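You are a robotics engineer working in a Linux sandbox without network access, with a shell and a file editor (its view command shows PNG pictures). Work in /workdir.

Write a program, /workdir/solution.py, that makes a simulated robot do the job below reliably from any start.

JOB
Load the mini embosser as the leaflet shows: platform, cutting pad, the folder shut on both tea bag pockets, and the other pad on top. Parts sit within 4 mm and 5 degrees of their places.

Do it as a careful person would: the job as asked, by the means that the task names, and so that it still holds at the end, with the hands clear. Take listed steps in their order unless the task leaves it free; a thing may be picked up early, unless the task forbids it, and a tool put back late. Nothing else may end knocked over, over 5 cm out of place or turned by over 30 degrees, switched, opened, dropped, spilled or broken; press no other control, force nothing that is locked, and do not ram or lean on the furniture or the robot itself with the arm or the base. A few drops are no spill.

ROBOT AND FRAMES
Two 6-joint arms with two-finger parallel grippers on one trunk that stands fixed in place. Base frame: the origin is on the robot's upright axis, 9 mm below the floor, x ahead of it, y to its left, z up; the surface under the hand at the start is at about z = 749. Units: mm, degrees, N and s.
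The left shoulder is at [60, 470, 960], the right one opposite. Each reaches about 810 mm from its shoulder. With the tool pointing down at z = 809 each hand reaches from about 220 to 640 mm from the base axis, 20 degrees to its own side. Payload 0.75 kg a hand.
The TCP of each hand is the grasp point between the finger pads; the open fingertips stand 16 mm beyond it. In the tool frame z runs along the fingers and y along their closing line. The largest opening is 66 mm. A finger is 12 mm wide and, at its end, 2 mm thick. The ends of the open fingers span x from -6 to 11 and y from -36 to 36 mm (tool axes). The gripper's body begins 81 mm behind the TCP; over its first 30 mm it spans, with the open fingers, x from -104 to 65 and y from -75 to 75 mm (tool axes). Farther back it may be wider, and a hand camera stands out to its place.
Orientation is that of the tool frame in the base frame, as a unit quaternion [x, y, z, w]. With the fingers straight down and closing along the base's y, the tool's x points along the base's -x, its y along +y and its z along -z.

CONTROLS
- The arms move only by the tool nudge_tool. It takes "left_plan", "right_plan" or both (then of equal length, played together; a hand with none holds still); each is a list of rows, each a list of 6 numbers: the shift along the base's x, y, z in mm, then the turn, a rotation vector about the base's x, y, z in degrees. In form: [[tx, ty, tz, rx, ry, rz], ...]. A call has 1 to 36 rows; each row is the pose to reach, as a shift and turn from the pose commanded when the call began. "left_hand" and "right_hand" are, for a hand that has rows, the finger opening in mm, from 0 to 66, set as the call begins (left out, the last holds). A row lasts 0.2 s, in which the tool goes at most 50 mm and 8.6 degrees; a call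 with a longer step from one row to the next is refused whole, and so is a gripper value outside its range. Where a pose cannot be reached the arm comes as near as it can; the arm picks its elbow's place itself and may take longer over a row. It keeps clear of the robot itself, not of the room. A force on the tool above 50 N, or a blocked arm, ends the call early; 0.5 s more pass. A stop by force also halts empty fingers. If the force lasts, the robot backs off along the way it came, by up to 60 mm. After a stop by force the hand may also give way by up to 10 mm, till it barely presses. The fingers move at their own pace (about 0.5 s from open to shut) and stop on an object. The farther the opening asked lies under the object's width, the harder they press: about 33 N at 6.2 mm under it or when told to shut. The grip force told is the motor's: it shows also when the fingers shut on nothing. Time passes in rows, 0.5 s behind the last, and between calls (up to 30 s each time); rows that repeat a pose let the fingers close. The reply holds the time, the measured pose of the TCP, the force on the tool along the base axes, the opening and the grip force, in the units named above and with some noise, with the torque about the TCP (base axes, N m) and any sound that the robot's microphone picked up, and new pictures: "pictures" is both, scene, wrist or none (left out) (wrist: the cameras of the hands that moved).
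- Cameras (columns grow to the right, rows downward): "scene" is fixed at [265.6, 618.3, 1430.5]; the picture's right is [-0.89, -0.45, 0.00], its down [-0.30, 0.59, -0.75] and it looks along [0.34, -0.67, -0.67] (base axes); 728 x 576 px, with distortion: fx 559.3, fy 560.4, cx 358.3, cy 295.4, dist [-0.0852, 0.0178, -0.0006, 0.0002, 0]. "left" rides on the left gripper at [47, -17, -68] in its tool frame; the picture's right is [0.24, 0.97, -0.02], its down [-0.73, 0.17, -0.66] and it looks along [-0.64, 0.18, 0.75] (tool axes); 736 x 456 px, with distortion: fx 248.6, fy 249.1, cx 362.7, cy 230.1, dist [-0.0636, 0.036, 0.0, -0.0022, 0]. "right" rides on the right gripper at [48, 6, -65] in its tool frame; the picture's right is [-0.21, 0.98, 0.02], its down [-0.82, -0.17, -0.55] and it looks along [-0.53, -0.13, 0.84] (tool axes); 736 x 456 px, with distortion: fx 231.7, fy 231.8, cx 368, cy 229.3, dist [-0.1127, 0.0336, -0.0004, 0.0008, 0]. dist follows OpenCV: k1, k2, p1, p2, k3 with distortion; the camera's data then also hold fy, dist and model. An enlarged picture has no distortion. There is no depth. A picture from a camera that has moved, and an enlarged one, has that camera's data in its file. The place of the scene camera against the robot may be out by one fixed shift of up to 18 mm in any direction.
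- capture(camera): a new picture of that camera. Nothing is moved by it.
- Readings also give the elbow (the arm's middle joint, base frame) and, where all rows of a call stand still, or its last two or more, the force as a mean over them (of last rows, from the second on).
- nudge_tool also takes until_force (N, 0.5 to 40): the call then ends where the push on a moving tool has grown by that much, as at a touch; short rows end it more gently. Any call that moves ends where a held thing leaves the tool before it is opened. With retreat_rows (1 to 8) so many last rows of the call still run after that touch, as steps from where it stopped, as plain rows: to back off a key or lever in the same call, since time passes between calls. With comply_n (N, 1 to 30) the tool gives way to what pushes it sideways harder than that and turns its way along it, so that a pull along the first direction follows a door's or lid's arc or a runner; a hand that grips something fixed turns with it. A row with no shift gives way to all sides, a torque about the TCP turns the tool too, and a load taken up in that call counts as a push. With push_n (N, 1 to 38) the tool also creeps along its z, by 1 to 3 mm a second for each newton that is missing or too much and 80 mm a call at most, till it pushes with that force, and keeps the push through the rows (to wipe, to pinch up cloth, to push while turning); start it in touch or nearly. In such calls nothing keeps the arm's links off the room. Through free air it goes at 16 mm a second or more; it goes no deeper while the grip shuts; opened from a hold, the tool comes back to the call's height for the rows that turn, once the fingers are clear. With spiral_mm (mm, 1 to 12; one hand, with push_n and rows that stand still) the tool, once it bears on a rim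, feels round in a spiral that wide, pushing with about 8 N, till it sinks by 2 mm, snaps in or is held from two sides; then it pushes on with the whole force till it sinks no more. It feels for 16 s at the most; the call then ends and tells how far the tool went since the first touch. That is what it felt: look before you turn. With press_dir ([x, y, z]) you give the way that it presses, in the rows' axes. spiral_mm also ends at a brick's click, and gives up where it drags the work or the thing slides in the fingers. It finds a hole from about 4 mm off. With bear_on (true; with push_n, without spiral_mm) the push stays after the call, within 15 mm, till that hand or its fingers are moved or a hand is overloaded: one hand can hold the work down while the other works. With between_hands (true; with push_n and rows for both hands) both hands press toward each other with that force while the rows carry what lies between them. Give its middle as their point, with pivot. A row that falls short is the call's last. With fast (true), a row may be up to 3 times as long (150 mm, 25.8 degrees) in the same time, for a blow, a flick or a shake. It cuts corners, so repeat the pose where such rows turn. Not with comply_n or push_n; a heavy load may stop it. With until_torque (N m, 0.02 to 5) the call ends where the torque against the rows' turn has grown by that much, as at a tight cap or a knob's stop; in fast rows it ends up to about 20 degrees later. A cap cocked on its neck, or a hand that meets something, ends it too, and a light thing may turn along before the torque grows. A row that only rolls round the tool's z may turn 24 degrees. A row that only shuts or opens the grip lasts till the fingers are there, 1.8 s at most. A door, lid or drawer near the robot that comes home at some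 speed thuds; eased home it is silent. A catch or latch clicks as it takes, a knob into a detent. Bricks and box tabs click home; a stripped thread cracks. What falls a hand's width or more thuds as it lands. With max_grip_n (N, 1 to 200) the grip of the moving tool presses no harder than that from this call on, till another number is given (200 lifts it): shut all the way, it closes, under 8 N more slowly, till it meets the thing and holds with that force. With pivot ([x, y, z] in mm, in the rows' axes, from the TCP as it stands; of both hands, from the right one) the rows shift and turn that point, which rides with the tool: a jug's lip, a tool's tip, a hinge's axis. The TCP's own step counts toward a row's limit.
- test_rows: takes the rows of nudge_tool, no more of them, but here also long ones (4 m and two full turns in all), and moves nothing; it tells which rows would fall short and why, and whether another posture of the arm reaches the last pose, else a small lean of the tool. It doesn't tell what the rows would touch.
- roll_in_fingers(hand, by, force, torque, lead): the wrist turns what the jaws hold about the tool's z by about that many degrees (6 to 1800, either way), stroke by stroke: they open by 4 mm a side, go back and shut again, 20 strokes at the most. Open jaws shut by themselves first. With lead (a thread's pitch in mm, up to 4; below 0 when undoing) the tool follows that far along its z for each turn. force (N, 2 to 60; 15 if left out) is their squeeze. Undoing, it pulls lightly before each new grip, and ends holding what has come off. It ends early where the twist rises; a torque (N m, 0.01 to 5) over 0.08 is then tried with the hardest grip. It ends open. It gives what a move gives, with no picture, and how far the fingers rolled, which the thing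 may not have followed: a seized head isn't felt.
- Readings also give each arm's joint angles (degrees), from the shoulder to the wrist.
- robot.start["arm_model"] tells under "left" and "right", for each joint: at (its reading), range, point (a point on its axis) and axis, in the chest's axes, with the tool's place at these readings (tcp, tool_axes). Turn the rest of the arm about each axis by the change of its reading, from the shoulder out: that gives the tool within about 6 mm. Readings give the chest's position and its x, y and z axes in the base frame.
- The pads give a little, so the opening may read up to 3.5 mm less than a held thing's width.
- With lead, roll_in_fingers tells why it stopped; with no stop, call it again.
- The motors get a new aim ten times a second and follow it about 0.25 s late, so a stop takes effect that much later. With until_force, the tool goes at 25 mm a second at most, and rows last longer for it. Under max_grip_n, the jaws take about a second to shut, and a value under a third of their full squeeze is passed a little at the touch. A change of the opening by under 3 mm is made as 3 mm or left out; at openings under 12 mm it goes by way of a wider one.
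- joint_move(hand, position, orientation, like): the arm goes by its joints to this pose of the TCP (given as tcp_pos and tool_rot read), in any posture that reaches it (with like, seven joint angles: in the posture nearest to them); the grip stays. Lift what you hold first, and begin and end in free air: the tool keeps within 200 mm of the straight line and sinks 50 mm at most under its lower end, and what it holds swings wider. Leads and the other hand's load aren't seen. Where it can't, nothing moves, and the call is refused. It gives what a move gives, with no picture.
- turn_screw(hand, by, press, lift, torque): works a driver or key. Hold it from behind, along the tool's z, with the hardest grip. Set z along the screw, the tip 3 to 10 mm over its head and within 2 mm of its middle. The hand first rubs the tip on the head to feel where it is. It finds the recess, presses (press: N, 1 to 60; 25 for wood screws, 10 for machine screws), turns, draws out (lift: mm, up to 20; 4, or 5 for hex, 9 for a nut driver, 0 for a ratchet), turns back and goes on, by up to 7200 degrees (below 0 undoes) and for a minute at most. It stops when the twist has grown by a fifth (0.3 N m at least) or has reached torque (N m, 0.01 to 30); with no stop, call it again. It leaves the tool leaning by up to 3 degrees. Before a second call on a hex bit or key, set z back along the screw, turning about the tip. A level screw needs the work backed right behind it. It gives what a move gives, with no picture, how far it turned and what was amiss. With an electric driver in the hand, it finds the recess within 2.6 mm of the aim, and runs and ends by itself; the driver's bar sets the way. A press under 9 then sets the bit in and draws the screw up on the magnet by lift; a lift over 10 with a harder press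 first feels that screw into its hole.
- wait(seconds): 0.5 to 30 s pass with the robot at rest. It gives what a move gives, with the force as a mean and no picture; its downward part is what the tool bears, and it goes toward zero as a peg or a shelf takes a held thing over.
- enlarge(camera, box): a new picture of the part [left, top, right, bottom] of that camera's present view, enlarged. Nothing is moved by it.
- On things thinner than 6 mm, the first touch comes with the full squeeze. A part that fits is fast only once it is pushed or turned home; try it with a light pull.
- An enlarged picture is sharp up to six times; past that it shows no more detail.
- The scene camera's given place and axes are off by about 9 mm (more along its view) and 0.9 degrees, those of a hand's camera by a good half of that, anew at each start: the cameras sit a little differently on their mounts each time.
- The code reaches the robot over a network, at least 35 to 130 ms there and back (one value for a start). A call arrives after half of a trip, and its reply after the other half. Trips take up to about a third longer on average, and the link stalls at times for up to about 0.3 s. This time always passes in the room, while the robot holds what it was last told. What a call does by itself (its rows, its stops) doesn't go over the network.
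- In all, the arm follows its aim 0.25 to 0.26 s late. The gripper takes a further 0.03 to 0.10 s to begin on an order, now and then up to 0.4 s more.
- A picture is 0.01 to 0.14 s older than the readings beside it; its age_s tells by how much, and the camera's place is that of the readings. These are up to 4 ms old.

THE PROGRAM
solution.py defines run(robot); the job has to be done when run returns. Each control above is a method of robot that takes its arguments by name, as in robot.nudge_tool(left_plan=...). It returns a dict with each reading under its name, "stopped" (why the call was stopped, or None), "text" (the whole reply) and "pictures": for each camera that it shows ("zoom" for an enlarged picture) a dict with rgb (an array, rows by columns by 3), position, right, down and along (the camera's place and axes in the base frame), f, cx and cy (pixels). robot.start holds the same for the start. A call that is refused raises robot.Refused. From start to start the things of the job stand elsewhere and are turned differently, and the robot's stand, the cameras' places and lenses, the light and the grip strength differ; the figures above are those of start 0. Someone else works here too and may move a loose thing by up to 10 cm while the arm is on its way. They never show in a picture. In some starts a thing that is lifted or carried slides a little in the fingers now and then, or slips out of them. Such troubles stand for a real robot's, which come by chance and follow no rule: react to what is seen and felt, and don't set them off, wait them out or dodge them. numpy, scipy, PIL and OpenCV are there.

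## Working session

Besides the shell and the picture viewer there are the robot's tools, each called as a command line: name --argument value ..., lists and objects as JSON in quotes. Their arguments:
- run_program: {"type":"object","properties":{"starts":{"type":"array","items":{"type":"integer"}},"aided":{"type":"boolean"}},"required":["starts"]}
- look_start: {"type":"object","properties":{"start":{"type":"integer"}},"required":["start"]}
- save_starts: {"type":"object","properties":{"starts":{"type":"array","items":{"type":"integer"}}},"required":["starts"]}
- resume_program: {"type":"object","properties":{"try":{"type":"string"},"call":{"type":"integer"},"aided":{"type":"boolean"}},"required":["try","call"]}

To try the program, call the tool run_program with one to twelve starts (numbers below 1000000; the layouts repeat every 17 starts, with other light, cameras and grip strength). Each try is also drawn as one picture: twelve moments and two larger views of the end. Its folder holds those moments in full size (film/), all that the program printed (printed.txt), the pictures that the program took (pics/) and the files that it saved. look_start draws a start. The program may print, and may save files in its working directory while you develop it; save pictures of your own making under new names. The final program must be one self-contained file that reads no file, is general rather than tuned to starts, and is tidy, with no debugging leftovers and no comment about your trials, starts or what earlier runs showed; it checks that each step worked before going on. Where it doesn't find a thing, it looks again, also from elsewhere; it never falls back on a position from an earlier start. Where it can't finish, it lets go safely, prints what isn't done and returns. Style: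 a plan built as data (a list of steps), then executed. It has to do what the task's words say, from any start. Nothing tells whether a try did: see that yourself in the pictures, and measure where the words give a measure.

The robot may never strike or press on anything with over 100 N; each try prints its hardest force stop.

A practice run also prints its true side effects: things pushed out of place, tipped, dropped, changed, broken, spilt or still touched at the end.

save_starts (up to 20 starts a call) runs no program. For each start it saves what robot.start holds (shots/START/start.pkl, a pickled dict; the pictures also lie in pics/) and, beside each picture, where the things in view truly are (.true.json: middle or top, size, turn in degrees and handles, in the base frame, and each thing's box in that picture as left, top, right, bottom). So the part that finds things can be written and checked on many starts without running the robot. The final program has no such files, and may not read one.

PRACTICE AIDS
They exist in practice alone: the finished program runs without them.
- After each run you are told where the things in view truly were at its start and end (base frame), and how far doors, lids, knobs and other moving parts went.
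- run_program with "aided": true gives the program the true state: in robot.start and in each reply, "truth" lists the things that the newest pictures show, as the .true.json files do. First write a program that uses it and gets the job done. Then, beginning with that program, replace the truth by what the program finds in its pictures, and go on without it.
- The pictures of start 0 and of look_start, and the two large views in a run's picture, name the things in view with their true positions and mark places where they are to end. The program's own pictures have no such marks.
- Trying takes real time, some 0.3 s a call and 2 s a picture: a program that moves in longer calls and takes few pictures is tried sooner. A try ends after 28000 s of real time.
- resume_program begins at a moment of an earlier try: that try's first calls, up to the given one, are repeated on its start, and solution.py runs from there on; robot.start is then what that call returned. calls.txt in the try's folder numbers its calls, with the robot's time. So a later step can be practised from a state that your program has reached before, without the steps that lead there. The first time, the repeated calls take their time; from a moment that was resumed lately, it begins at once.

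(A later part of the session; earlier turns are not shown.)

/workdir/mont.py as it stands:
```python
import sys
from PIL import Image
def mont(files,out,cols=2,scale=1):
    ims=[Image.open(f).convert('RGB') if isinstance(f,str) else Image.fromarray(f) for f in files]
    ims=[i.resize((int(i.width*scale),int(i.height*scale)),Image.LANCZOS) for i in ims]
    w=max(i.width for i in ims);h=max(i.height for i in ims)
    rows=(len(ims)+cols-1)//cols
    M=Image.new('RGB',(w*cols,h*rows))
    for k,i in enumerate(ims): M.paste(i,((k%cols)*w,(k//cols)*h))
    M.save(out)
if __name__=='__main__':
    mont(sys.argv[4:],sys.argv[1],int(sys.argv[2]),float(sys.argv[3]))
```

View /workdir/my/a.png

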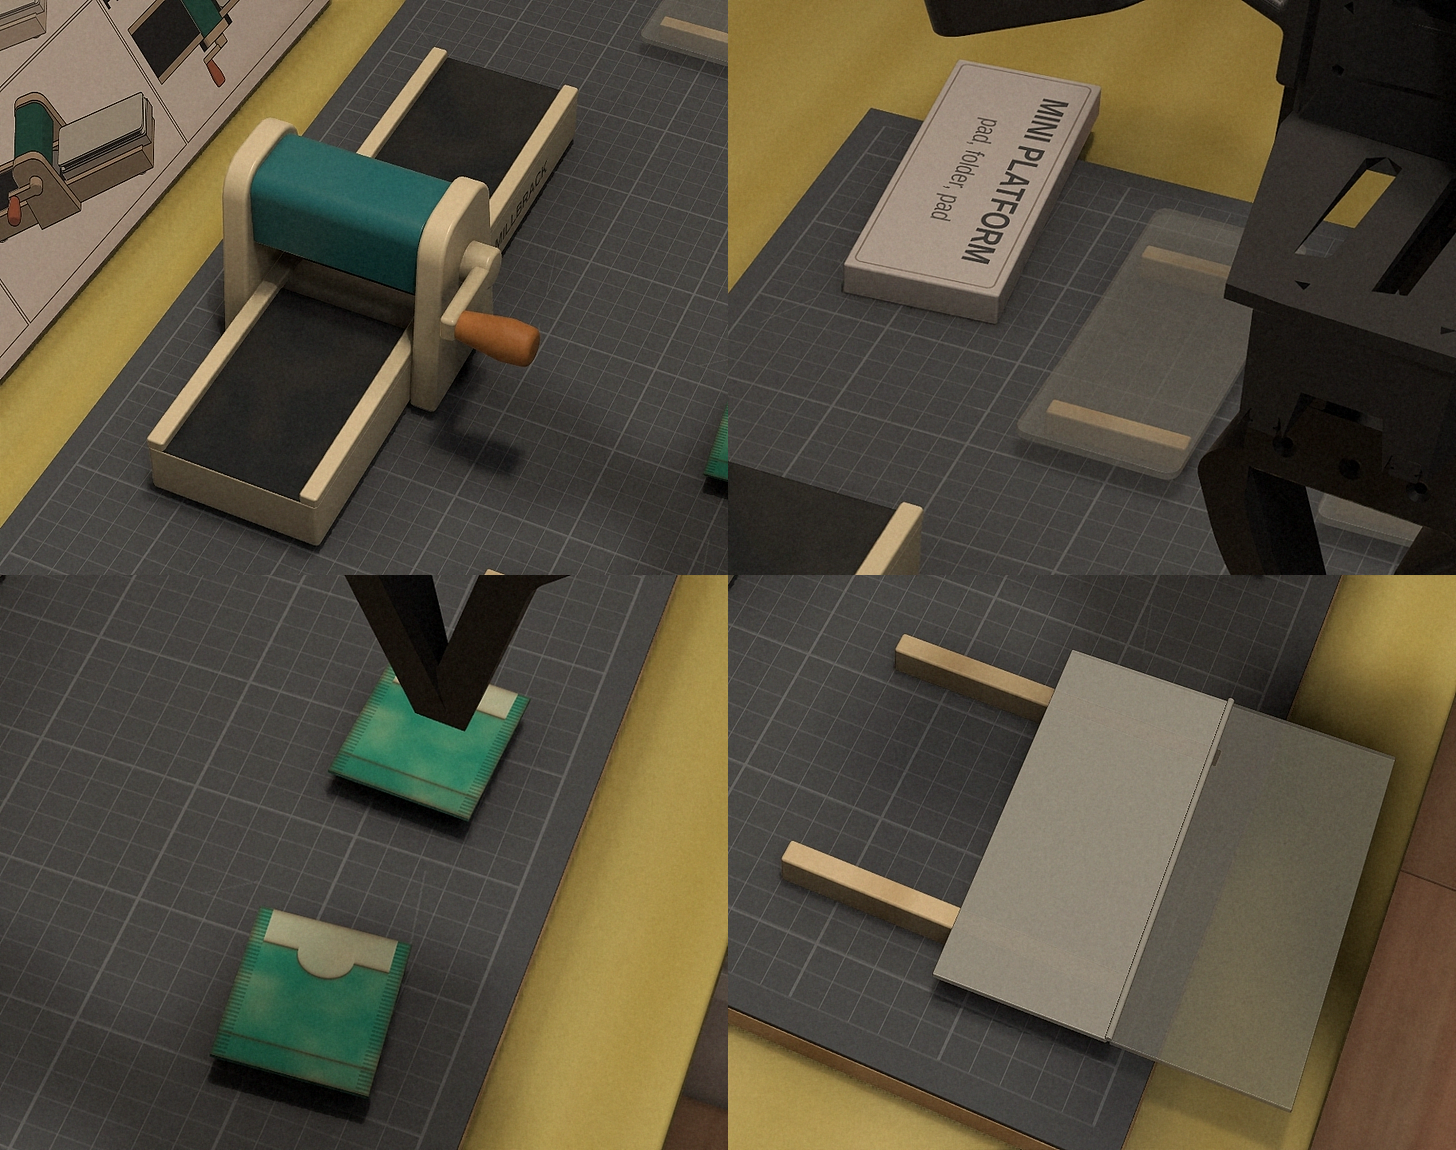

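```bash
cd /workdir; python3 mont.py my/a.png 2 1 runs/002_start0/pics/00{3,4,5,6}_zoom.png; python3 mont.py my/b.png 2 1 runs/002_start0/pics/00{7,8}_zoom.png
cat > t.py <<'E'
import pickle,json,numpy as np
from mont import mont
ims=[]
for s in range(20):
    d=pickle.load(open(f'shots/{s}/start.pkl','rb'))
    ims.append(d['pictures']['scene']['rgb'])
    T=json.load(open(f'shots/{s}/pics/000_scene.true.json'))['things']
    print(s, d['pictures']['scene']['position'], d['pictures']['scene']['along'],d['pictures']['scene']['f'],d['left_tcp_pos'],d['right_tcp_pos'])
    for t in sorted(T,key=lambda t:t['name']):
        if 'size' in t: print('   ',t['name'][-8:],[int(x) for x in t['centre']],[int(x) for x in t['size']],t['yaw'],end=';')
        elif 'flap' in t['name']: print('  flap',[int(x) for x in t['centre']],t['now'],end=';')
    print()
mont(ims[:9],'my/c.png',3,0.7);mont(ims[9:18],'my/d.png',3,0.7)
E
python3 t.py
```

```text
0 [ 265.6  618.3 1430.5] [ 0.3369 -0.6657 -0.6658] 559.3 [330.4, 128.2, 1037.2] [393.4, -252.6, 1019.6]
    ct board [496, -43, 761] [660, 320, 24] -88.0;    ting pad [505, -263, 772] [146, 58, 3] -89.0;    ting pad [402, -266, 772] [146, 58, 3] -88.0;    embosser [570, 21, 810] [275, 101, 98] -88.0;    g folder [374, 188, 774] [132, 56, 2] 93.0;  flap [317, 185, 774] 180.0;    platform [603, -328, 768] [146, 58, 14] 96.0;    g pocket [384, 29, 771] [58, 44, 1] -83.0;    g pocket [387, -86, 771] [58, 44, 1] -91.0;
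1 [-279.4 -511.8 1382.9] [ 0.6943  0.4883 -0.5287] 575.0 [351.6, 36.3, 978.9] [332.2, -254.9, 1107.9]
    ct board [396, -141, 745] [660, 320, 24] -93.0;    leaflet [700, -87, 866] [420, 193, 265] -103.0;    ting pad [387, -361, 757] [146, 58, 3] -94.0;    ting pad [284, -355, 757] [146, 58, 3] -92.0;    embosser [475, -83, 794] [275, 101, 98] -93.0;    g folder [292, 102, 758] [132, 56, 2] -89.0;  flap [349, 103, 758] 180.0;    platform [488, -397, 752] [146, 58, 14] -93.0;    g pocket [291, -60, 756] [58, 44, 1] -88.0;    g pocket [284, -175, 756] [58, 44, 1] -96.0;
2 [-400.7  606.6 2147.7] [ 0.4855 -0.3991 -0.7778] 708.9 [330.6, 128.6, 988.1] [262.8, -122.2, 1084.5]
    ct board [471, -57, 751] [660, 320, 24] -83.0;    ting pad [499, -275, 763] [146, 58, 3] -84.0;    ting pad [397, -287, 763] [146, 58, 3] -82.0;    embosser [538, 13, 800] [275, 101, 98] -83.0;    g folder [332, 167, 764] [132, 56, 2] 94.0;  flap [275, 163, 764] 180.0;    platform [612, -231, 758] [146, 58, 14] 86.0;    g pocket [353, 5, 762] [58, 44, 1] -78.0;    g pocket [366, -110, 762] [58, 44, 1] -86.0;
3 [ 195.3  600.7 1375.5] [ 0.3708 -0.694  -0.6171] 628.8 [287.6, 39.5, 1063.9] [359.2, -214.6, 1066.5]
    ct board [463, -101, 748] [660, 320, 24] -87.0;    ting pad [479, -321, 760] [146, 58, 3] -88.0;    ting pad [376, -327, 760] [146, 58, 3] -86.0;    embosser [535, -34, 797] [275, 101, 98] -87.0;    g folder [339, 125, 761] [132, 56, 2] 92.0;  flap [282, 123, 761] 180.0;    platform [568, -313, 755] [146, 58, 14] 99.0;    g pocket [349, -33, 759] [58, 44, 1] -82.0;    g pocket [356, -147, 759] [58, 44, 1] -90.0;
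4 [  -3.9 -344.1 2075.3] [ 0.3355  0.2217 -0.9156] 737.6 [351.0, 43.5, 1009.6] [331.5, -255.9, 1077.9]
    ct board [463, -97, 754] [660, 320, 24] -89.0;    ting pad [471, -317, 766] [146, 58, 3] -90.0;    ting pad [368, -319, 766] [146, 58, 3] -88.0;    embosser [537, -33, 803] [275, 101, 98] -89.0;    g folder [346, 137, 767] [132, 56, 2] 103.0;  flap [291, 124, 767] 180.0;    platform [594, -383, 761] [146, 58, 14] -80.0;    g pocket [352, -24, 765] [58, 44, 1] -84.0;    g pocket [354, -139, 765] [58, 44, 1] -92.0;
5 [-221.4  945.6 2000.5] [ 0.3153 -0.6433 -0.6977] 701.8 [344.7, 80.2, 1007.8] [330.9, -255.7, 1098.2]
    ct board [368, -97, 743] [660, 320, 24] -92.0;    leaflet [664, -143, 863] [420, 193, 265] -90.0;    ting pad [364, -317, 754] [146, 58, 3] -93.0;    ting pad [261, -314, 754] [146, 58, 3] -91.0;    embosser [445, -37, 792] [275, 101, 98] -92.0;    g folder [259, 142, 756] [132, 56, 2] -92.0;  flap [316, 140, 756] 180.0;    platform [443, -326, 750] [146, 58, 14] -95.0;    g pocket [260, -18, 753] [58, 44, 1] -87.0;    g pocket [257, -133, 753] [58, 44, 1] -95.0;
6 [  96.7  -81.8 1708.7] [ 0.2857 -0.1048 -0.9526] 561.6 [354.2, 9.4, 984.0] [406.5, -363.7, 1048.6]
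    ct board [437, -174, 751] [660, 320, 24] -96.0;    ting pad [417, -393, 763] [146, 58, 3] -97.0;    ting pad [315, -382, 763] [146, 58, 3] -95.0;    embosser [518, -120, 800] [275, 101, 98] -96.0;    g folder [351, 73, 764] [132, 56, 2] 84.0;  flap [295, 78, 764] 180.0;    platform [502, -410, 758] [146, 58, 14] 81.0;    g pocket [336, -88, 762] [58, 44, 1] -91.0;    g pocket [324, -202, 762] [58, 44, 1] -99.0;
7 [  95.6  305.6 1597.5] [ 0.3792 -0.3864 -0.8407] 526.8 [345.0, 81.0, 1033.8] [336.4, -249.3, 1102.6]
    ct board [485, -88, 751] [660, 320, 24] -92.0;    ting pad [480, -308, 763] [146, 58, 3] -93.0;    ting pad [377, -304, 763] [146, 58, 3] -91.0;    embosser [563, -28, 800] [275, 101, 98] -92.0;    g folder [379, 147, 765] [132, 56, 2] 91.0;  flap [322, 147, 765] 180.0;    platform [566, -318, 758] [146, 58, 14] 80.0;    g pocket [378, -9, 762] [58, 44, 1] -87.0;    g pocket [374, -124, 762] [58, 44, 1] -95.0;
8 [-849.2 1149.8 2115.2] [ 0.5968 -0.571  -0.5637] 681.2 [336.3, 108.8, 991.6] [395.1, -232.4, 1013.2]
    ct board [495, -82, 756] [660, 320, 24] -88.0;    ting pad [506, -302, 767] [146, 58, 3] -89.0;    ting pad [403, -306, 767] [146, 58, 3] -87.0;    embosser [568, -18, 805] [275, 101, 98] -88.0;    g folder [368, 149, 769] [132, 56, 2] -102.0;  flap [424, 137, 769] 180.0;    platform [656, -372, 762] [146, 58, 14] -68.0;    g pocket [383, -11, 766] [58, 44, 1] -83.0;    g pocket [387, -126, 766] [58, 44, 1] -91.0;
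9 [-226.2  965.4 2000.6] [ 0.3642 -0.6497 -0.6673] 723.1 [351.2, 46.2, 1033.1] [326.8, -261.0, 1090.9]
    ct board [425, -118, 754] [660, 320, 24] -96.0;    leaflet [732, -68, 874] [420, 193, 265] -88.0;    ting pad [405, -338, 765] [146, 58, 3] -97.0;    ting pad [303, -327, 765] [146, 58, 3] -95.0;    embosser [506, -64, 803] [275, 101, 98] -96.0;    g folder [333, 125, 767] [132, 56, 2] -99.0;  flap [389, 116, 767] 180.0;    platform [518, -455, 760] [146, 58, 14] -59.0;    g pocket [323, -32, 764] [58, 44, 1] -91.0;    g pocket [312, -147, 764] [58, 44, 1] -99.0;
10 [ 180.7  936.  1624.8] [ 0.2258 -0.7446 -0.6282] 730.3 [329.3, 131.8, 1052.9] [272.2, -101.4, 1059.8]
    ct board [505, -13, 751] [660, 320, 24] -85.0;    ting pad [526, -232, 763] [146, 58, 3] -86.0;    ting pad [423, -241, 763] [146, 58, 3] -84.0;    embosser [574, 55, 800] [275, 101, 98] -85.0;    g folder [374, 210, 765] [132, 56, 2] 86.0;  flap [317, 215, 765] 180.0;    platform [619, -230, 758] [146, 58, 14] 84.0;    g pocket [389, 52, 762] [58, 44, 1] -80.0;    g pocket [398, -62, 762] [58, 44, 1] -88.0;
11 [  94.3  -77.1 1699.5] [ 0.3196 -0.0366 -0.9468] 616.4 [348.8, 59.5, 980.9] [371.0, -337.2, 1106.7]
    ct board [460, -131, 745] [660, 320, 24] -93.0;    ting pad [450, -351, 757] [146, 58, 3] -94.0;    ting pad [347, -345, 757] [146, 58, 3] -92.0;    embosser [538, -73, 794] [275, 101, 98] -93.0;    g folder [359, 108, 759] [132, 56, 2] 96.0;  flap [303, 102, 759] 180.0;    platform [534, -356, 752] [146, 58, 14] 89.0;    g pocket [354, -50, 756] [58, 44, 1] -88.0;    g pocket [347, -165, 756] [58, 44, 1] -96.0;
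12 [ 156.2  563.3 1358.4] [ 0.4137 -0.6744 -0.6115] 606.6 [281.9, 69.8, 1077.8] [321.3, -148.6, 1040.0]
    ct board [484, -67, 756] [660, 320, 24] -85.0;    ting pad [506, -286, 768] [146, 58, 3] -86.0;    ting pad [403, -294, 768] [146, 58, 3] -84.0;    embosser [554, 2, 805] [275, 101, 98] -85.0;    g folder [349, 158, 769] [132, 56, 2] -85.0;  flap [405, 162, 769] 180.0;    platform [595, -225, 763] [146, 58, 14] 81.0;    g pocket [368, -1, 767] [58, 44, 1] -80.0;    g pocket [378, -116, 767] [58, 44, 1] -88.0;
13 [ -14.   882.6 2166.1] [ 0.2726 -0.5535 -0.787 ] 730.3 [333.2, 120.7, 1052.6] [315.8, -160.3, 1093.7]
    ct board [495, -49, 755] [660, 320, 24] -93.0;    ting pad [485, -269, 767] [146, 58, 3] -94.0;    ting pad [382, -263, 767] [146, 58, 3] -92.0;    embosser [573, 9, 804] [275, 101, 98] -93.0;    g folder [390, 195, 769] [132, 56, 2] -102.0;  flap [446, 183, 769] 180.0;    platform [576, -267, 762] [146, 58, 14] 83.0;    g pocket [390, 32, 766] [58, 44, 1] -88.0;    g pocket [383, -83, 766] [58, 44, 1] -96.0;
14 [ 231.1  607.5 1378.2] [ 0.1849 -0.7664 -0.6152] 612.0 [286.3, 49.1, 1041.4] [293.5, -198.3, 1095.7]
    ct board [472, -97, 744] [660, 320, 24] -96.0;    ting pad [452, -316, 756] [146, 58, 3] -97.0;    ting pad [350, -306, 756] [146, 58, 3] -95.0;    embosser [553, -43, 793] [275, 101, 98] -96.0;    g folder [378, 143, 757] [132, 56, 2] 99.0;  flap [322, 134, 757] 180.0;    platform [557, -350, 751] [146, 58, 14] 80.0;    g pocket [370, -11, 755] [58, 44, 1] -91.0;    g pocket [358, -126, 755] [58, 44, 1] -99.0;
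15 [-450.3  595.  2185.5] [ 0.511  -0.3795 -0.7713] 701.8 [336.3, 112.5, 1026.4] [323.1, -145.7, 1052.6]
    ct board [469, -36, 750] [660, 320, 24] -89.0;    ting pad [475, -256, 762] [146, 58, 3] -90.0;    ting pad [372, -258, 762] [146, 58, 3] -88.0;    embosser [543, 27, 799] [275, 101, 98] -89.0;    g folder [347, 195, 763] [132, 56, 2] 106.0;  flap [293, 179, 763] 180.0;    platform [622, -311, 757] [146, 58, 14] -168.0;    g pocket [358, 37, 761] [58, 44, 1] -84.0;    g pocket [360, -78, 761] [58, 44, 1] -92.0;
16 [-140.5  794.9 2140.5] [ 0.3067 -0.5293 -0.7911] 708.9 [334.5, 116.7, 989.7] [326.0, -138.6, 1020.5]
    ct board [411, -76, 754] [660, 320, 24] -90.0;    leaflet [701, -3, 874] [420, 193, 265] -87.0;    ting pad [414, -296, 765] [146, 58, 3] -91.0;    ting pad [311, -296, 765] [146, 58, 3] -89.0;    embosser [486, -13, 803] [275, 101, 98] -90.0;    g folder [298, 160, 767] [132, 56, 2] -93.0;  flap [355, 157, 767] 180.0;    platform [385, -124, 761] [146, 58, 14] 94.0;    g pocket [301, -1, 764] [58, 44, 1] -85.0;    g pocket [301, -116, 764] [58, 44, 1] -93.0;
17 [ 104.3 1044.1 1268.6] [ 0.3569 -0.8757 -0.3252] 688.0 [345.4, 77.8, 1035.4] [303.5, -183.2, 1101.1]
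    ct board [496, -43, 761] [660, 320, 24] -88.0;    ting pad [505, -263, 772] [146, 58, 3] -89.0;    ting pad [402, -266, 772] [146, 58, 3] -88.0;    embosser [570, 21, 810] [275, 101, 98] -88.0;    g folder [374, 188, 774] [132, 56, 2] 93.0;  flap [317, 185, 774] 180.0;    platform [603, -328, 768] [146, 58, 14] 96.0;    g pocket [384, 29, 771] [58, 44, 1] -83.0;    g pocket [387, -86, 771] [58, 44, 1] -91.0;
18 [-215.1 -473.4 1484.8] [ 0.5485  0.4969 -0.6724] 688.1 [353.0, 12.3, 978.2] [419.1, -326.9, 1004.2]
    ct board [396, -141, 745] [660, 320, 24] -93.0;    leaflet [700, -86, 866] [420, 193, 265] -103.0;    ting pad [387, -361, 757] [146, 58, 3] -94.0;    ting pad [284, -355, 757] [146, 58, 3] -92.0;    embosser [475, -83, 794] [275, 101, 98] -93.0;    g folder [292, 102, 758] [132, 56, 2] -89.0;  flap [349, 103, 758] 180.0;    platform [489, -397, 752] [146, 58, 14] -93.0;    g pocket [291, -60, 756] [58, 44, 1] -88.0;    g pocket [284, -175, 756] [58, 44, 1] -96.0;
19 [ 225.9 -306.3 1724.7] [ 0.1625  0.3029 -0.9391] 651.8 [344.9, 81.5, 986.8] [259.9, -128.5, 1099.5]
    ct board [471, -57, 751] [660, 320, 24] -83.0;    leaflet [745, -4, 872] [420, 193, 265] -81.0;    ting pad [499, -276, 763] [146, 58, 3] -84.0;    ting pad [397, -287, 763] [146, 58, 3] -82.0;    embosser [538, 13, 800] [275, 101, 98] -83.0;    g folder [332, 167, 764] [132, 56, 2] 94.0;  flap [275, 163, 764] 180.0;    platform [612, -231, 758] [146, 58, 14] 86.0;    g pocket [353, 5, 762] [58, 44, 1] -78.0;    g pocket [366, -110, 762] [58, 44, 1] -86.0;
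```

View /workdir/my/a.png

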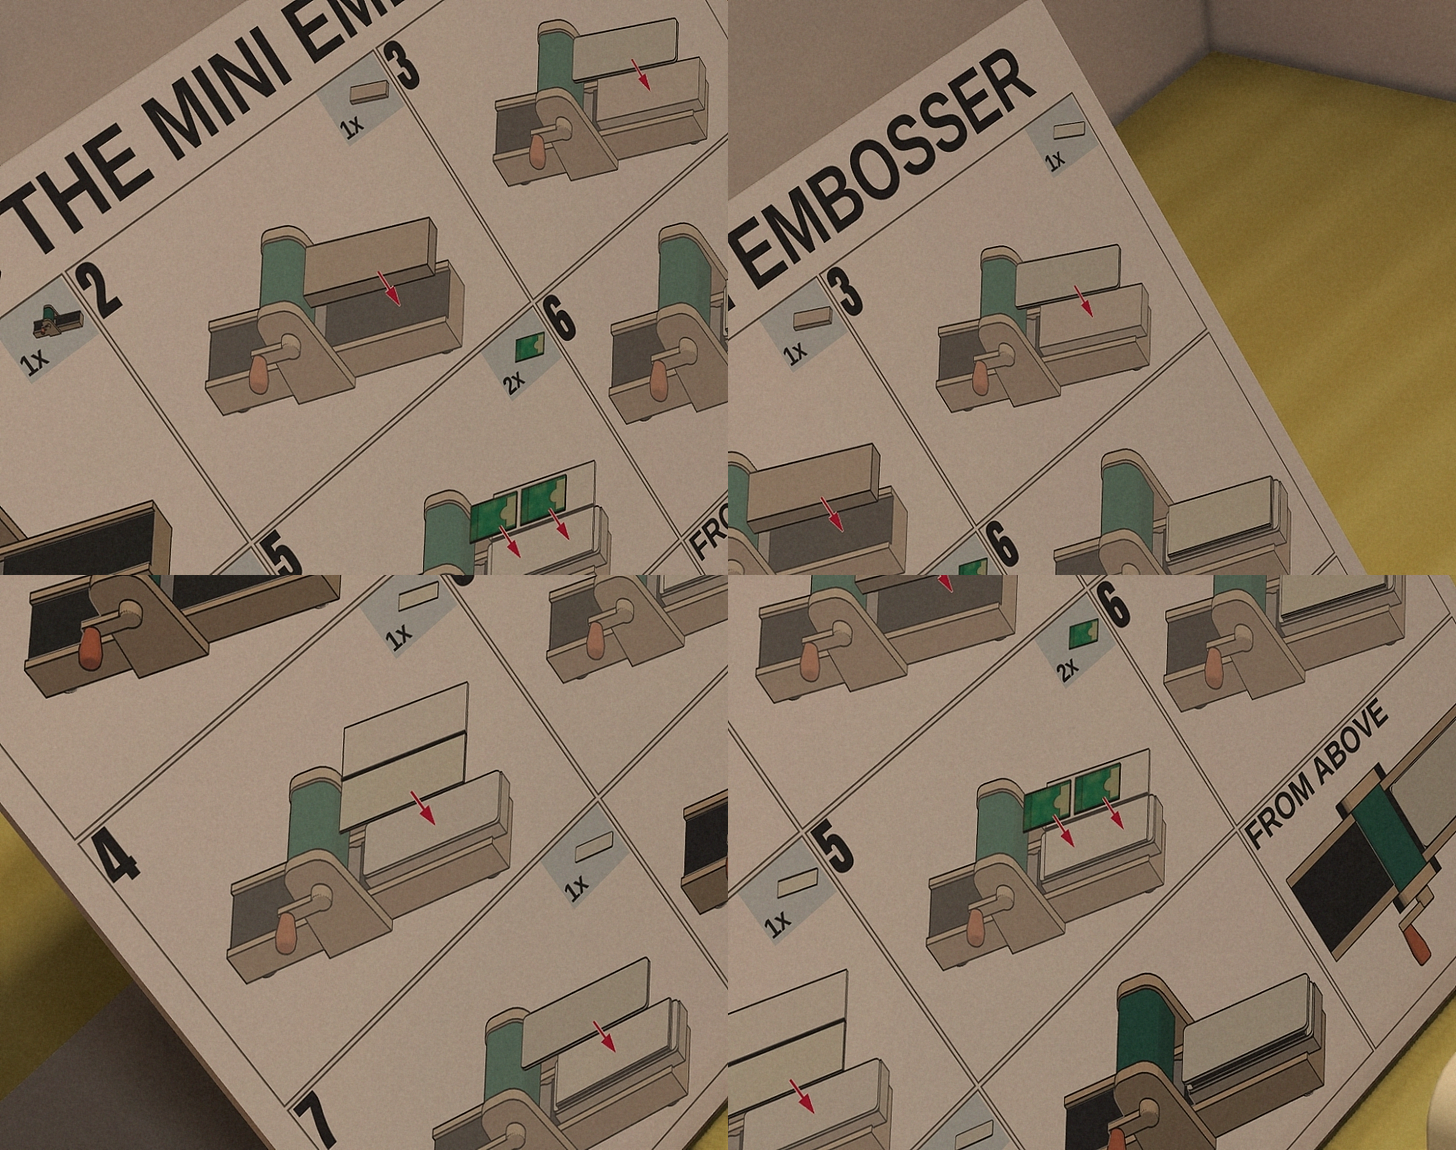

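View /workdir/my/b.png

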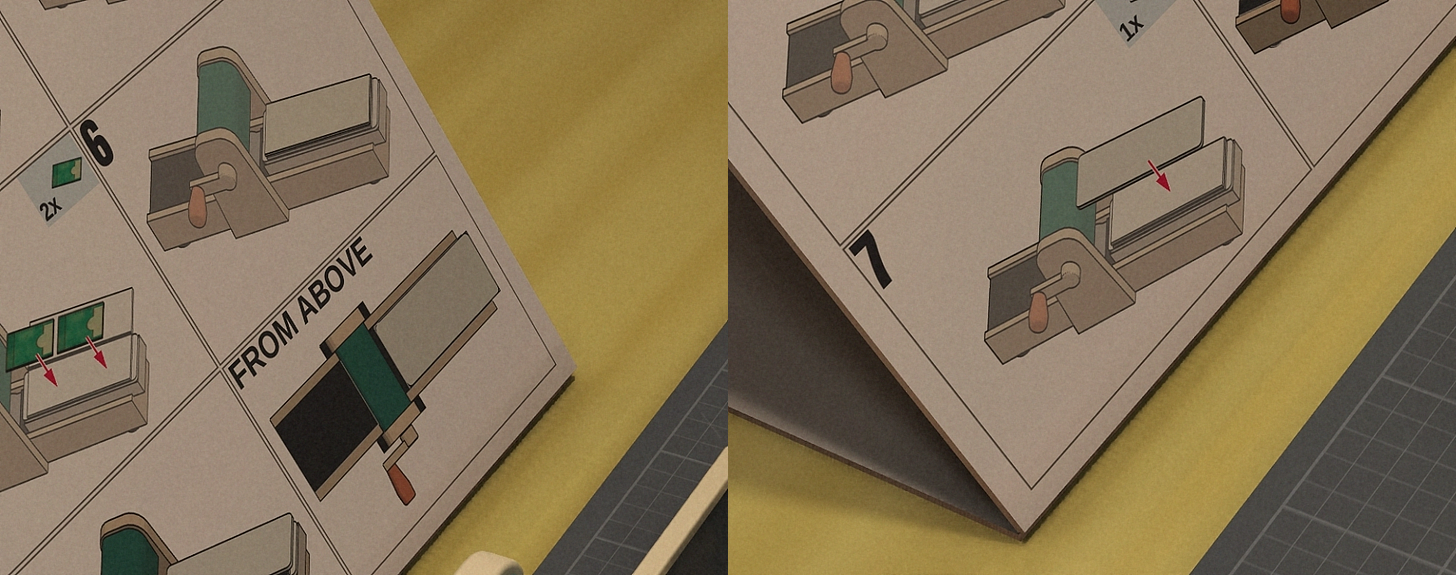

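View /workdir/my/c.png

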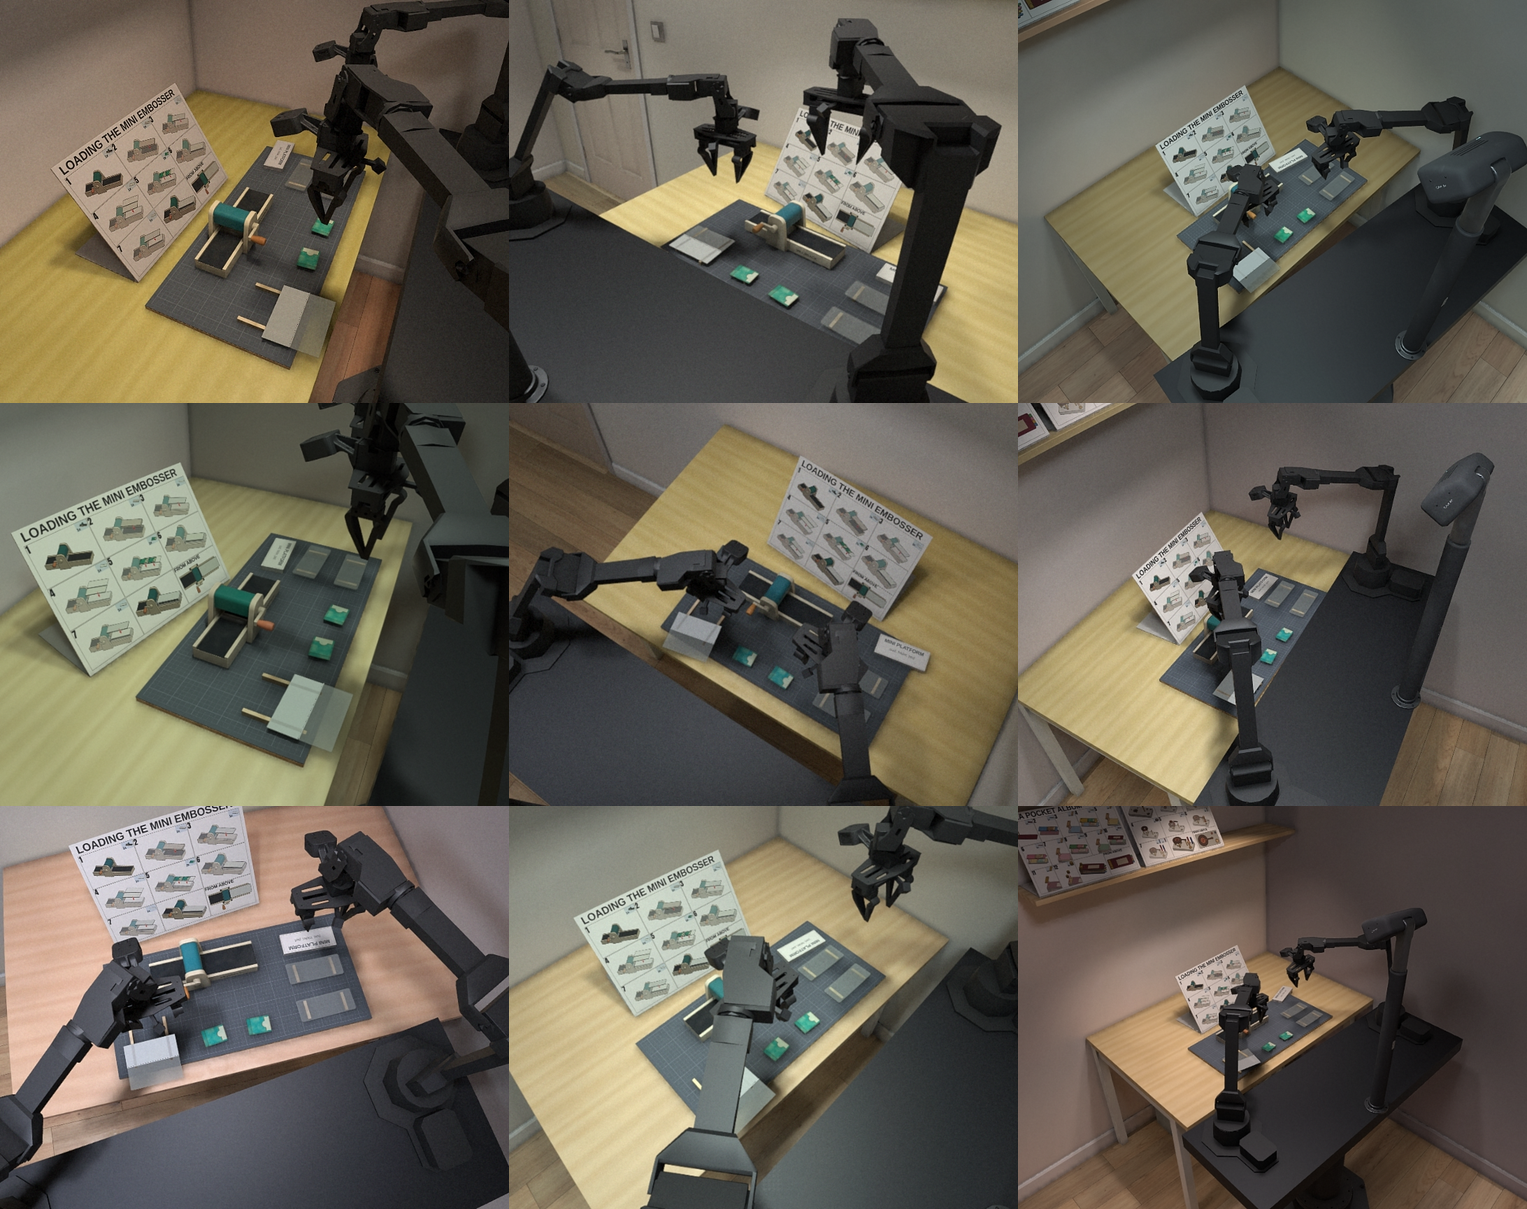

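View /workdir/my/d.png

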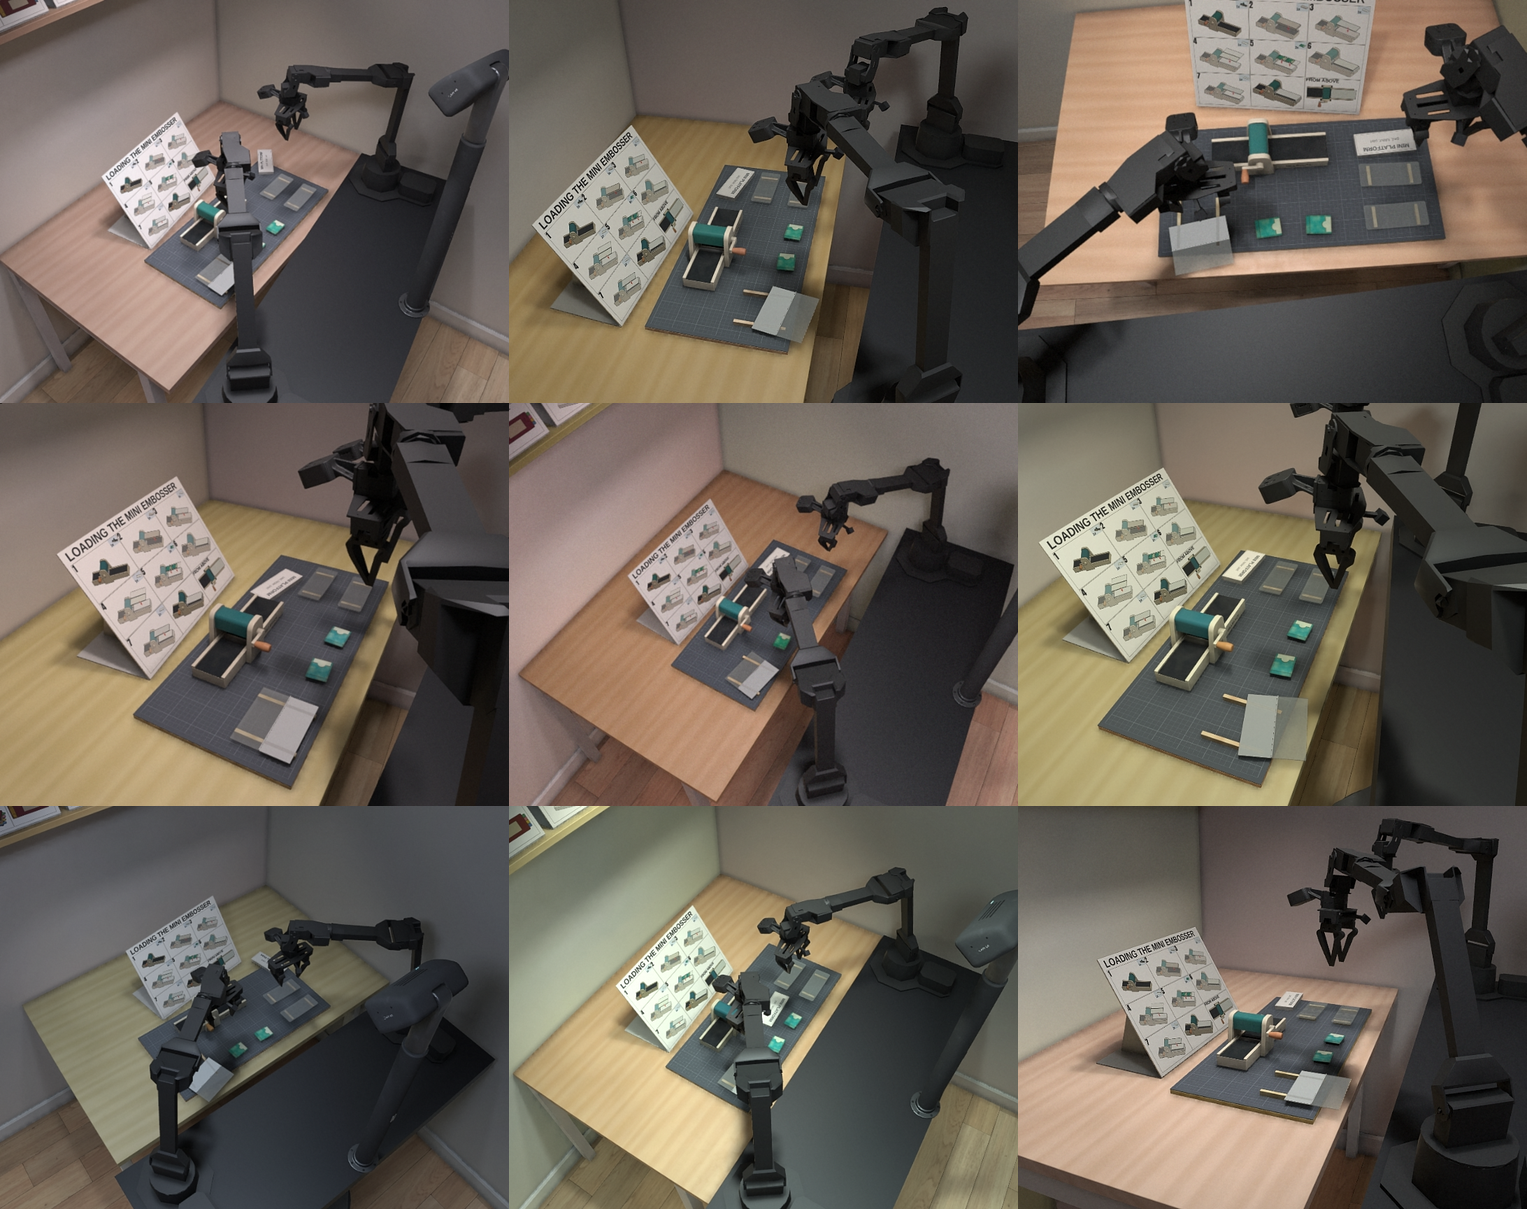

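look_start --start 6

```text
t: 0.0
left_tcp_pos: [354.2, 9.4, 984.0]
left_tool_rot: [0.001, 1.0, 0.008, -0.004]
left_force: [0.0, 2.6, -0.6]
left_torque: [0.02, 0.01, -0.03]
left_opening: 66.0
left_grip_force: 0.1
left_joint angles: [57.5, 45.2, 0.0, 34.4, 0.0, 101.5, 57.3]
left_elbow: [197.2, 254.9, 1128.9]
right_tcp_pos: [406.5, -363.7, 1048.6]
right_tool_rot: [-0.001, 1.0, -0.003, -0.004]
right_force: [-0.7, -0.3, -0.2]
right_torque: [0.03, -0.04, -0.02]
right_opening: 66.0
right_grip_force: 0.1
right_joint angles: [17.2, 1.1, 0.0, 91.0, -0.2, 88.6, 17.0]
right_elbow: [121.9, -451.0, 1259.1]
chest position: [-0.1, -0.0, 960.0]
chest axes: [[1.0, -0.0004, 0.0], [0.0004, 1.0, 0.0], [0.0, 0.0, 1.0]]
pictures: runs/003_start6/pics/000_scene.png, runs/003_start6/pics/000_right.png, runs/003_start6/pics/000_left.png
```

```bash
cd /workdir; python3 mont.py my/a.png 2 1 runs/003_start6/pics/000_{scene,right,left}.png shots/16/pics/000_right.png; cat shots/16/pics/000_right.true.json; echo; cat shots/15/pics/000_scene.true.json | head -c 400; echo;  cat shots/9/pics/000_scene.true.json | head -c 400;echo; cat shots/8/pics/000_scene.true.json | head -c 400; echo; cat shots/4/pics/000_scene.true.json | head -c 400
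```

```text
{"time_s": 0.0, "things": [{"name": "mini platform", "centre": [385.0, -124.0, 761.0], "size": [146.0, 58.0, 14.0], "yaw": 94.0, "tilt": 0, "foot_top_z": [754.0, 767.0], "box": [318, 114, 447, 204]}, {"name": "mini cutting pad", "centre": [414.0, -296.0, 765.0], "size": [146.0, 58.0, 3.0], "yaw": -91.0, "tilt": 0, "foot_top_z": [763.0, 768.0], "box": [219, 190, 325, 248]}, {"name": "mini embossing folder", "centre": [298.0, 160.0, 767.0], "size": [132.0, 56.0, 2.0], "yaw": -93.0, "tilt": 0, "foot_top_z": [766.0, 768.0], "box": [568, -16, 727, 45]}, {"name": "small tea bag pocket", "centre": [301.0, -1.0, 764.0], "size": [58.0, 44.0, 1.0], "yaw": -85.0, "tilt": 0, "foot_top_z": [764.0, 765.0], "box": [439, 12, 507, 88]}, {"name": "small tea bag pocket", "centre": [301.0, -116.0, 764.0], "size": [58.0, 44.0, 1.0], "yaw": -93.0, "tilt": 0, "foot_top_z": [764.0, 765.0], "box": [335, 59, 398, 117]}, {"name": "mini cutting pad", "centre": [311.0, -296.0, 765.0], "size": [146.0, 58.0, 3.0], "yaw": -89.0, "tilt": 0, "foot_top_z": [763.0, 768.0], "box": [175, 108, 293, 194]}, {"name": "mini folder flap", "centre": [355.0, 157.0, 767.0], "handles": [[383.0, 155.0, 767.0]], "moves": "turns", "axis": [0.05, 1.0, 0.0], "pivot": [326.0, 158.0, 769.0], "now": 180.0, "shut_open": [0.0, 180.0], "box": [558, -25, 770, 102]}, {"name": "mini crank", "centre": [464.0, 16.0, 820.0], "handles": [[405.0, 43.0, 820.0]], "moves": "turns", "axis": [1.0, 0.0, 0.0], "pivot": [486.0, 9.0, 820.0], "now": -0.0, "shut_open": [0.0, 360.0], "box": [506, 130, 562, 189]}, {"name": "mini embosser", "centre": [486.0, -13.0, 803.0], "size": [275.0, 101.0, 98.0], "yaw": -90.0, "tilt": 0, "foot_top_z": [754.0, 852.0], "box": [376, 143, 601, 263]}, {"name": "mini roller", "centre": [486.0, 9.0, 773.0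], "moves": "turns", "axis": [-1.0, 0.0, 0.0], "pivot": [486.0, 9.0, 773.0], "now": -0.0, "shut_open": [0.0, 360.0]}, {"name": "grey project board", "centre": [411.0, -76.0, 754.0], "size": [660.0, 320.0, 24.0], "yaw": -90.0, "tilt": 0, "foot_top_z": [742.0, 766.0], "box": [144, -26, 775, 301]}, {"name": "leaflet", "centre": [701.0, -3.0, 874.0], "size": [420.0, 193.0, 265.0], "yaw": -87.0, "tilt": 0, "foot_top_z": [742.0, 1007.0], "box": [365, 266, 777, 502]}]}
{"time_s": 0.0, "things": [{"name": "mini platform", "centre": [622.0, -311.0, 757.0], "size": [146.0, 58.0, 14.0], "yaw": -168.0, "tilt": 0, "foot_top_z": [750.0, 764.0], "box": [359, 208, 411, 239]}, {"name": "mini cutting pad", "centre": [475.0, -256.0, 762.0], "size": [146.0, 58.0, 3.0], "yaw": -90.0, "tilt": 0, "foot_top_z": [759.0, 764.0], "box": [377, 247, 429, 281]}, {"name": "mini embossi
{"time_s": 0.0, "things": [{"name": "mini platform", "centre": [518.0, -455.0, 760.0], "size": [146.0, 58.0, 14.0], "yaw": -59.0, "tilt": 0, "foot_top_z": [754.0, 767.0], "box": [368, 213, 391, 250]}, {"name": "mini cutting pad", "centre": [405.0, -338.0, 765.0], "size": [146.0, 58.0, 3.0], "yaw": -97.0, "tilt": 0, "foot_top_z": [763.0, 768.0], "box": [371, 251, 419, 284]}, {"name": "mini embossin
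{"time_s": 0.0, "things": [{"name": "mini platform", "centre": [656.0, -372.0, 762.0], "size": [146.0, 58.0, 14.0], "yaw": -68.0, "tilt": 0, "foot_top_z": [756.0, 769.0], "box": [363, 257, 393, 282]}, {"name": "mini cutting pad", "centre": [506.0, -302.0, 767.0], "size": [146.0, 58.0, 3.0], "yaw": -89.0, "tilt": 0, "foot_top_z": [765.0, 770.0], "box": [376, 280, 411, 304]}, {"name": "mini embossin
{"time_s": 0.0, "things": [{"name": "mini platform", "centre": [594.0, -383.0, 761.0], "size": [146.0, 58.0, 14.0], "yaw": -80.0, "tilt": 0, "foot_top_z": [754.0, 768.0], "box": [521, 330, 603, 386]}, {"name": "mini cutting pad", "centre": [471.0, -317.0, 766.0], "size": [146.0, 58.0, 3.0], "yaw": -90.0, "tilt": 0, "foot_top_z": [763.0, 768.0], "box": [500, 382, 542, 423]}, {"name": "mini embossin
```

View /workdir/my/a.png

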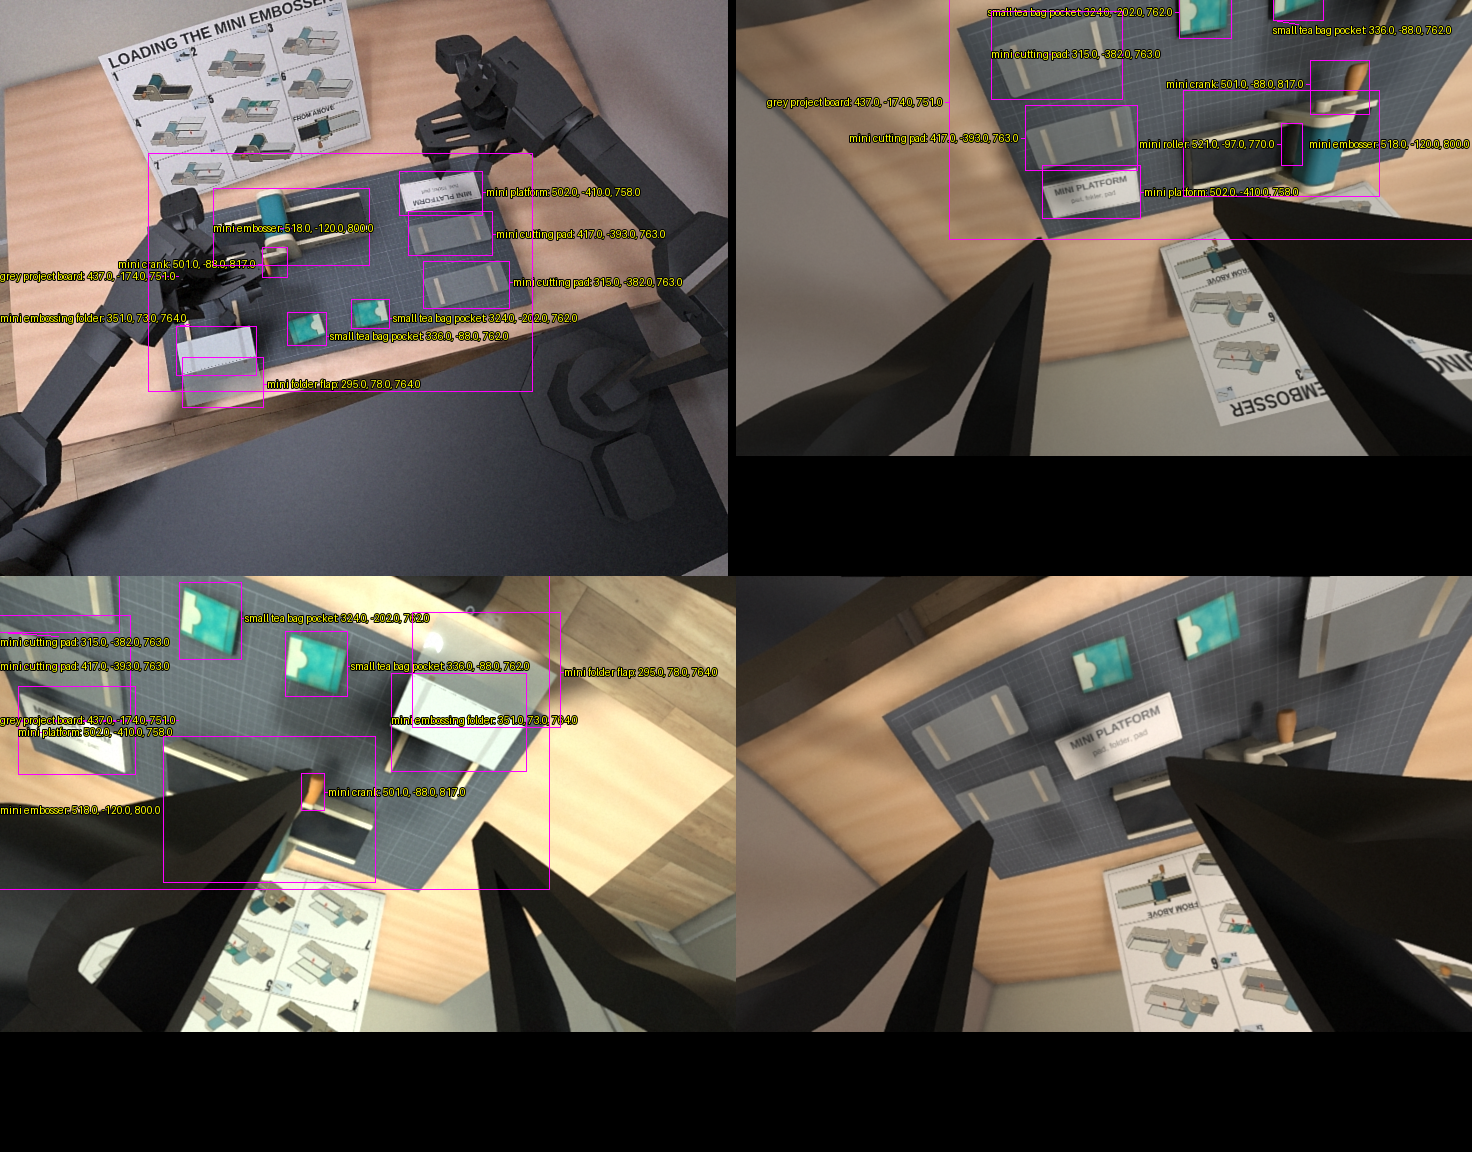

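```bash
cd /workdir; cat > t.py <<'E'
import json,numpy as np,cv2
from scipy.optimize import least_squares
D='runs/002_start0/pics/'
def K(i):
    j=json.load(open(D+f'{i:03d}_zoom.json'));return np.array([[j['f'],0,j['cx']],[0,j['f'],j['cy']],[0,0,1]])
def n(i,p): return (np.linalg.inv(K(i))@[*p,1])[:2]
c=np.array([n(1,(123,252)),n(4,(1043-728,0)),n(7,(573,371)),n(8,(1022-728,534))])
def res(p):
    o=np.array([[0,0,0],[420,0,0],[420,p[6],0],[0,p[6],0.]])
    return (cv2.projectPoints(o,p[:3],p[3:6],np.eye(3),None)[0][:,0]-c).ravel()*3000
ok,r,t=cv2.solvePnP(np.array([[0,0,0],[420,0,0],[420,297,0],[0,297,0.]]),c,np.eye(3),None)
s=least_squares(res,np.r_[r.ravel(),t.ravel(),297]);print(s.x,s.fun)
h=s.x[6];S=8
H=cv2.getPerspectiveTransform(np.float32([[0,0],[420*S,0],[420*S,h*S],[0,h*S]]),np.float32(c))
acc=np.zeros((int(h*S),420*S,3));w=np.zeros(acc.shape[:2])
for i in range(2,9):
    im=cv2.imread(D+f'{i:03d}_zoom.png').astype(np.float32)
    a=cv2.warpPerspective(im,K(i)@H,(420*S,int(h*S)),flags=cv2.WARP_INVERSE_MAP|cv2.INTER_CUBIC)
    m=cv2.warpPerspective(np.ones(im.shape[:2],np.float32),K(i)@H,(420*S,int(h*S)),flags=cv2.WARP_INVERSE_MAP)
    m=cv2.erode((m>.99).astype(np.float32),np.ones((9,9)))
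    acc+=a*m[...,None];w+=m
L=np.clip(acc/np.maximum(w,1)[...,None]*1.6,0,255).astype(np.uint8)
cv2.imwrite('my/leaf.png',L);print(L.shape)
cv2.imwrite('my/a.png',L[1780:2500,2200:3330])
E
python3 t.py
```

```text
[ 1.78490476e-01 -9.20607036e-01 -6.48643544e-01 -3.77124090e+02
 -7.18885273e+01  7.21340995e+02  2.96949253e+02] [ 2.20314186 -0.5931381  -2.42293345 -0.0672969   2.18266445 -0.88283994
 -2.17707429  1.40850683]
(2375, 3360, 3)
```

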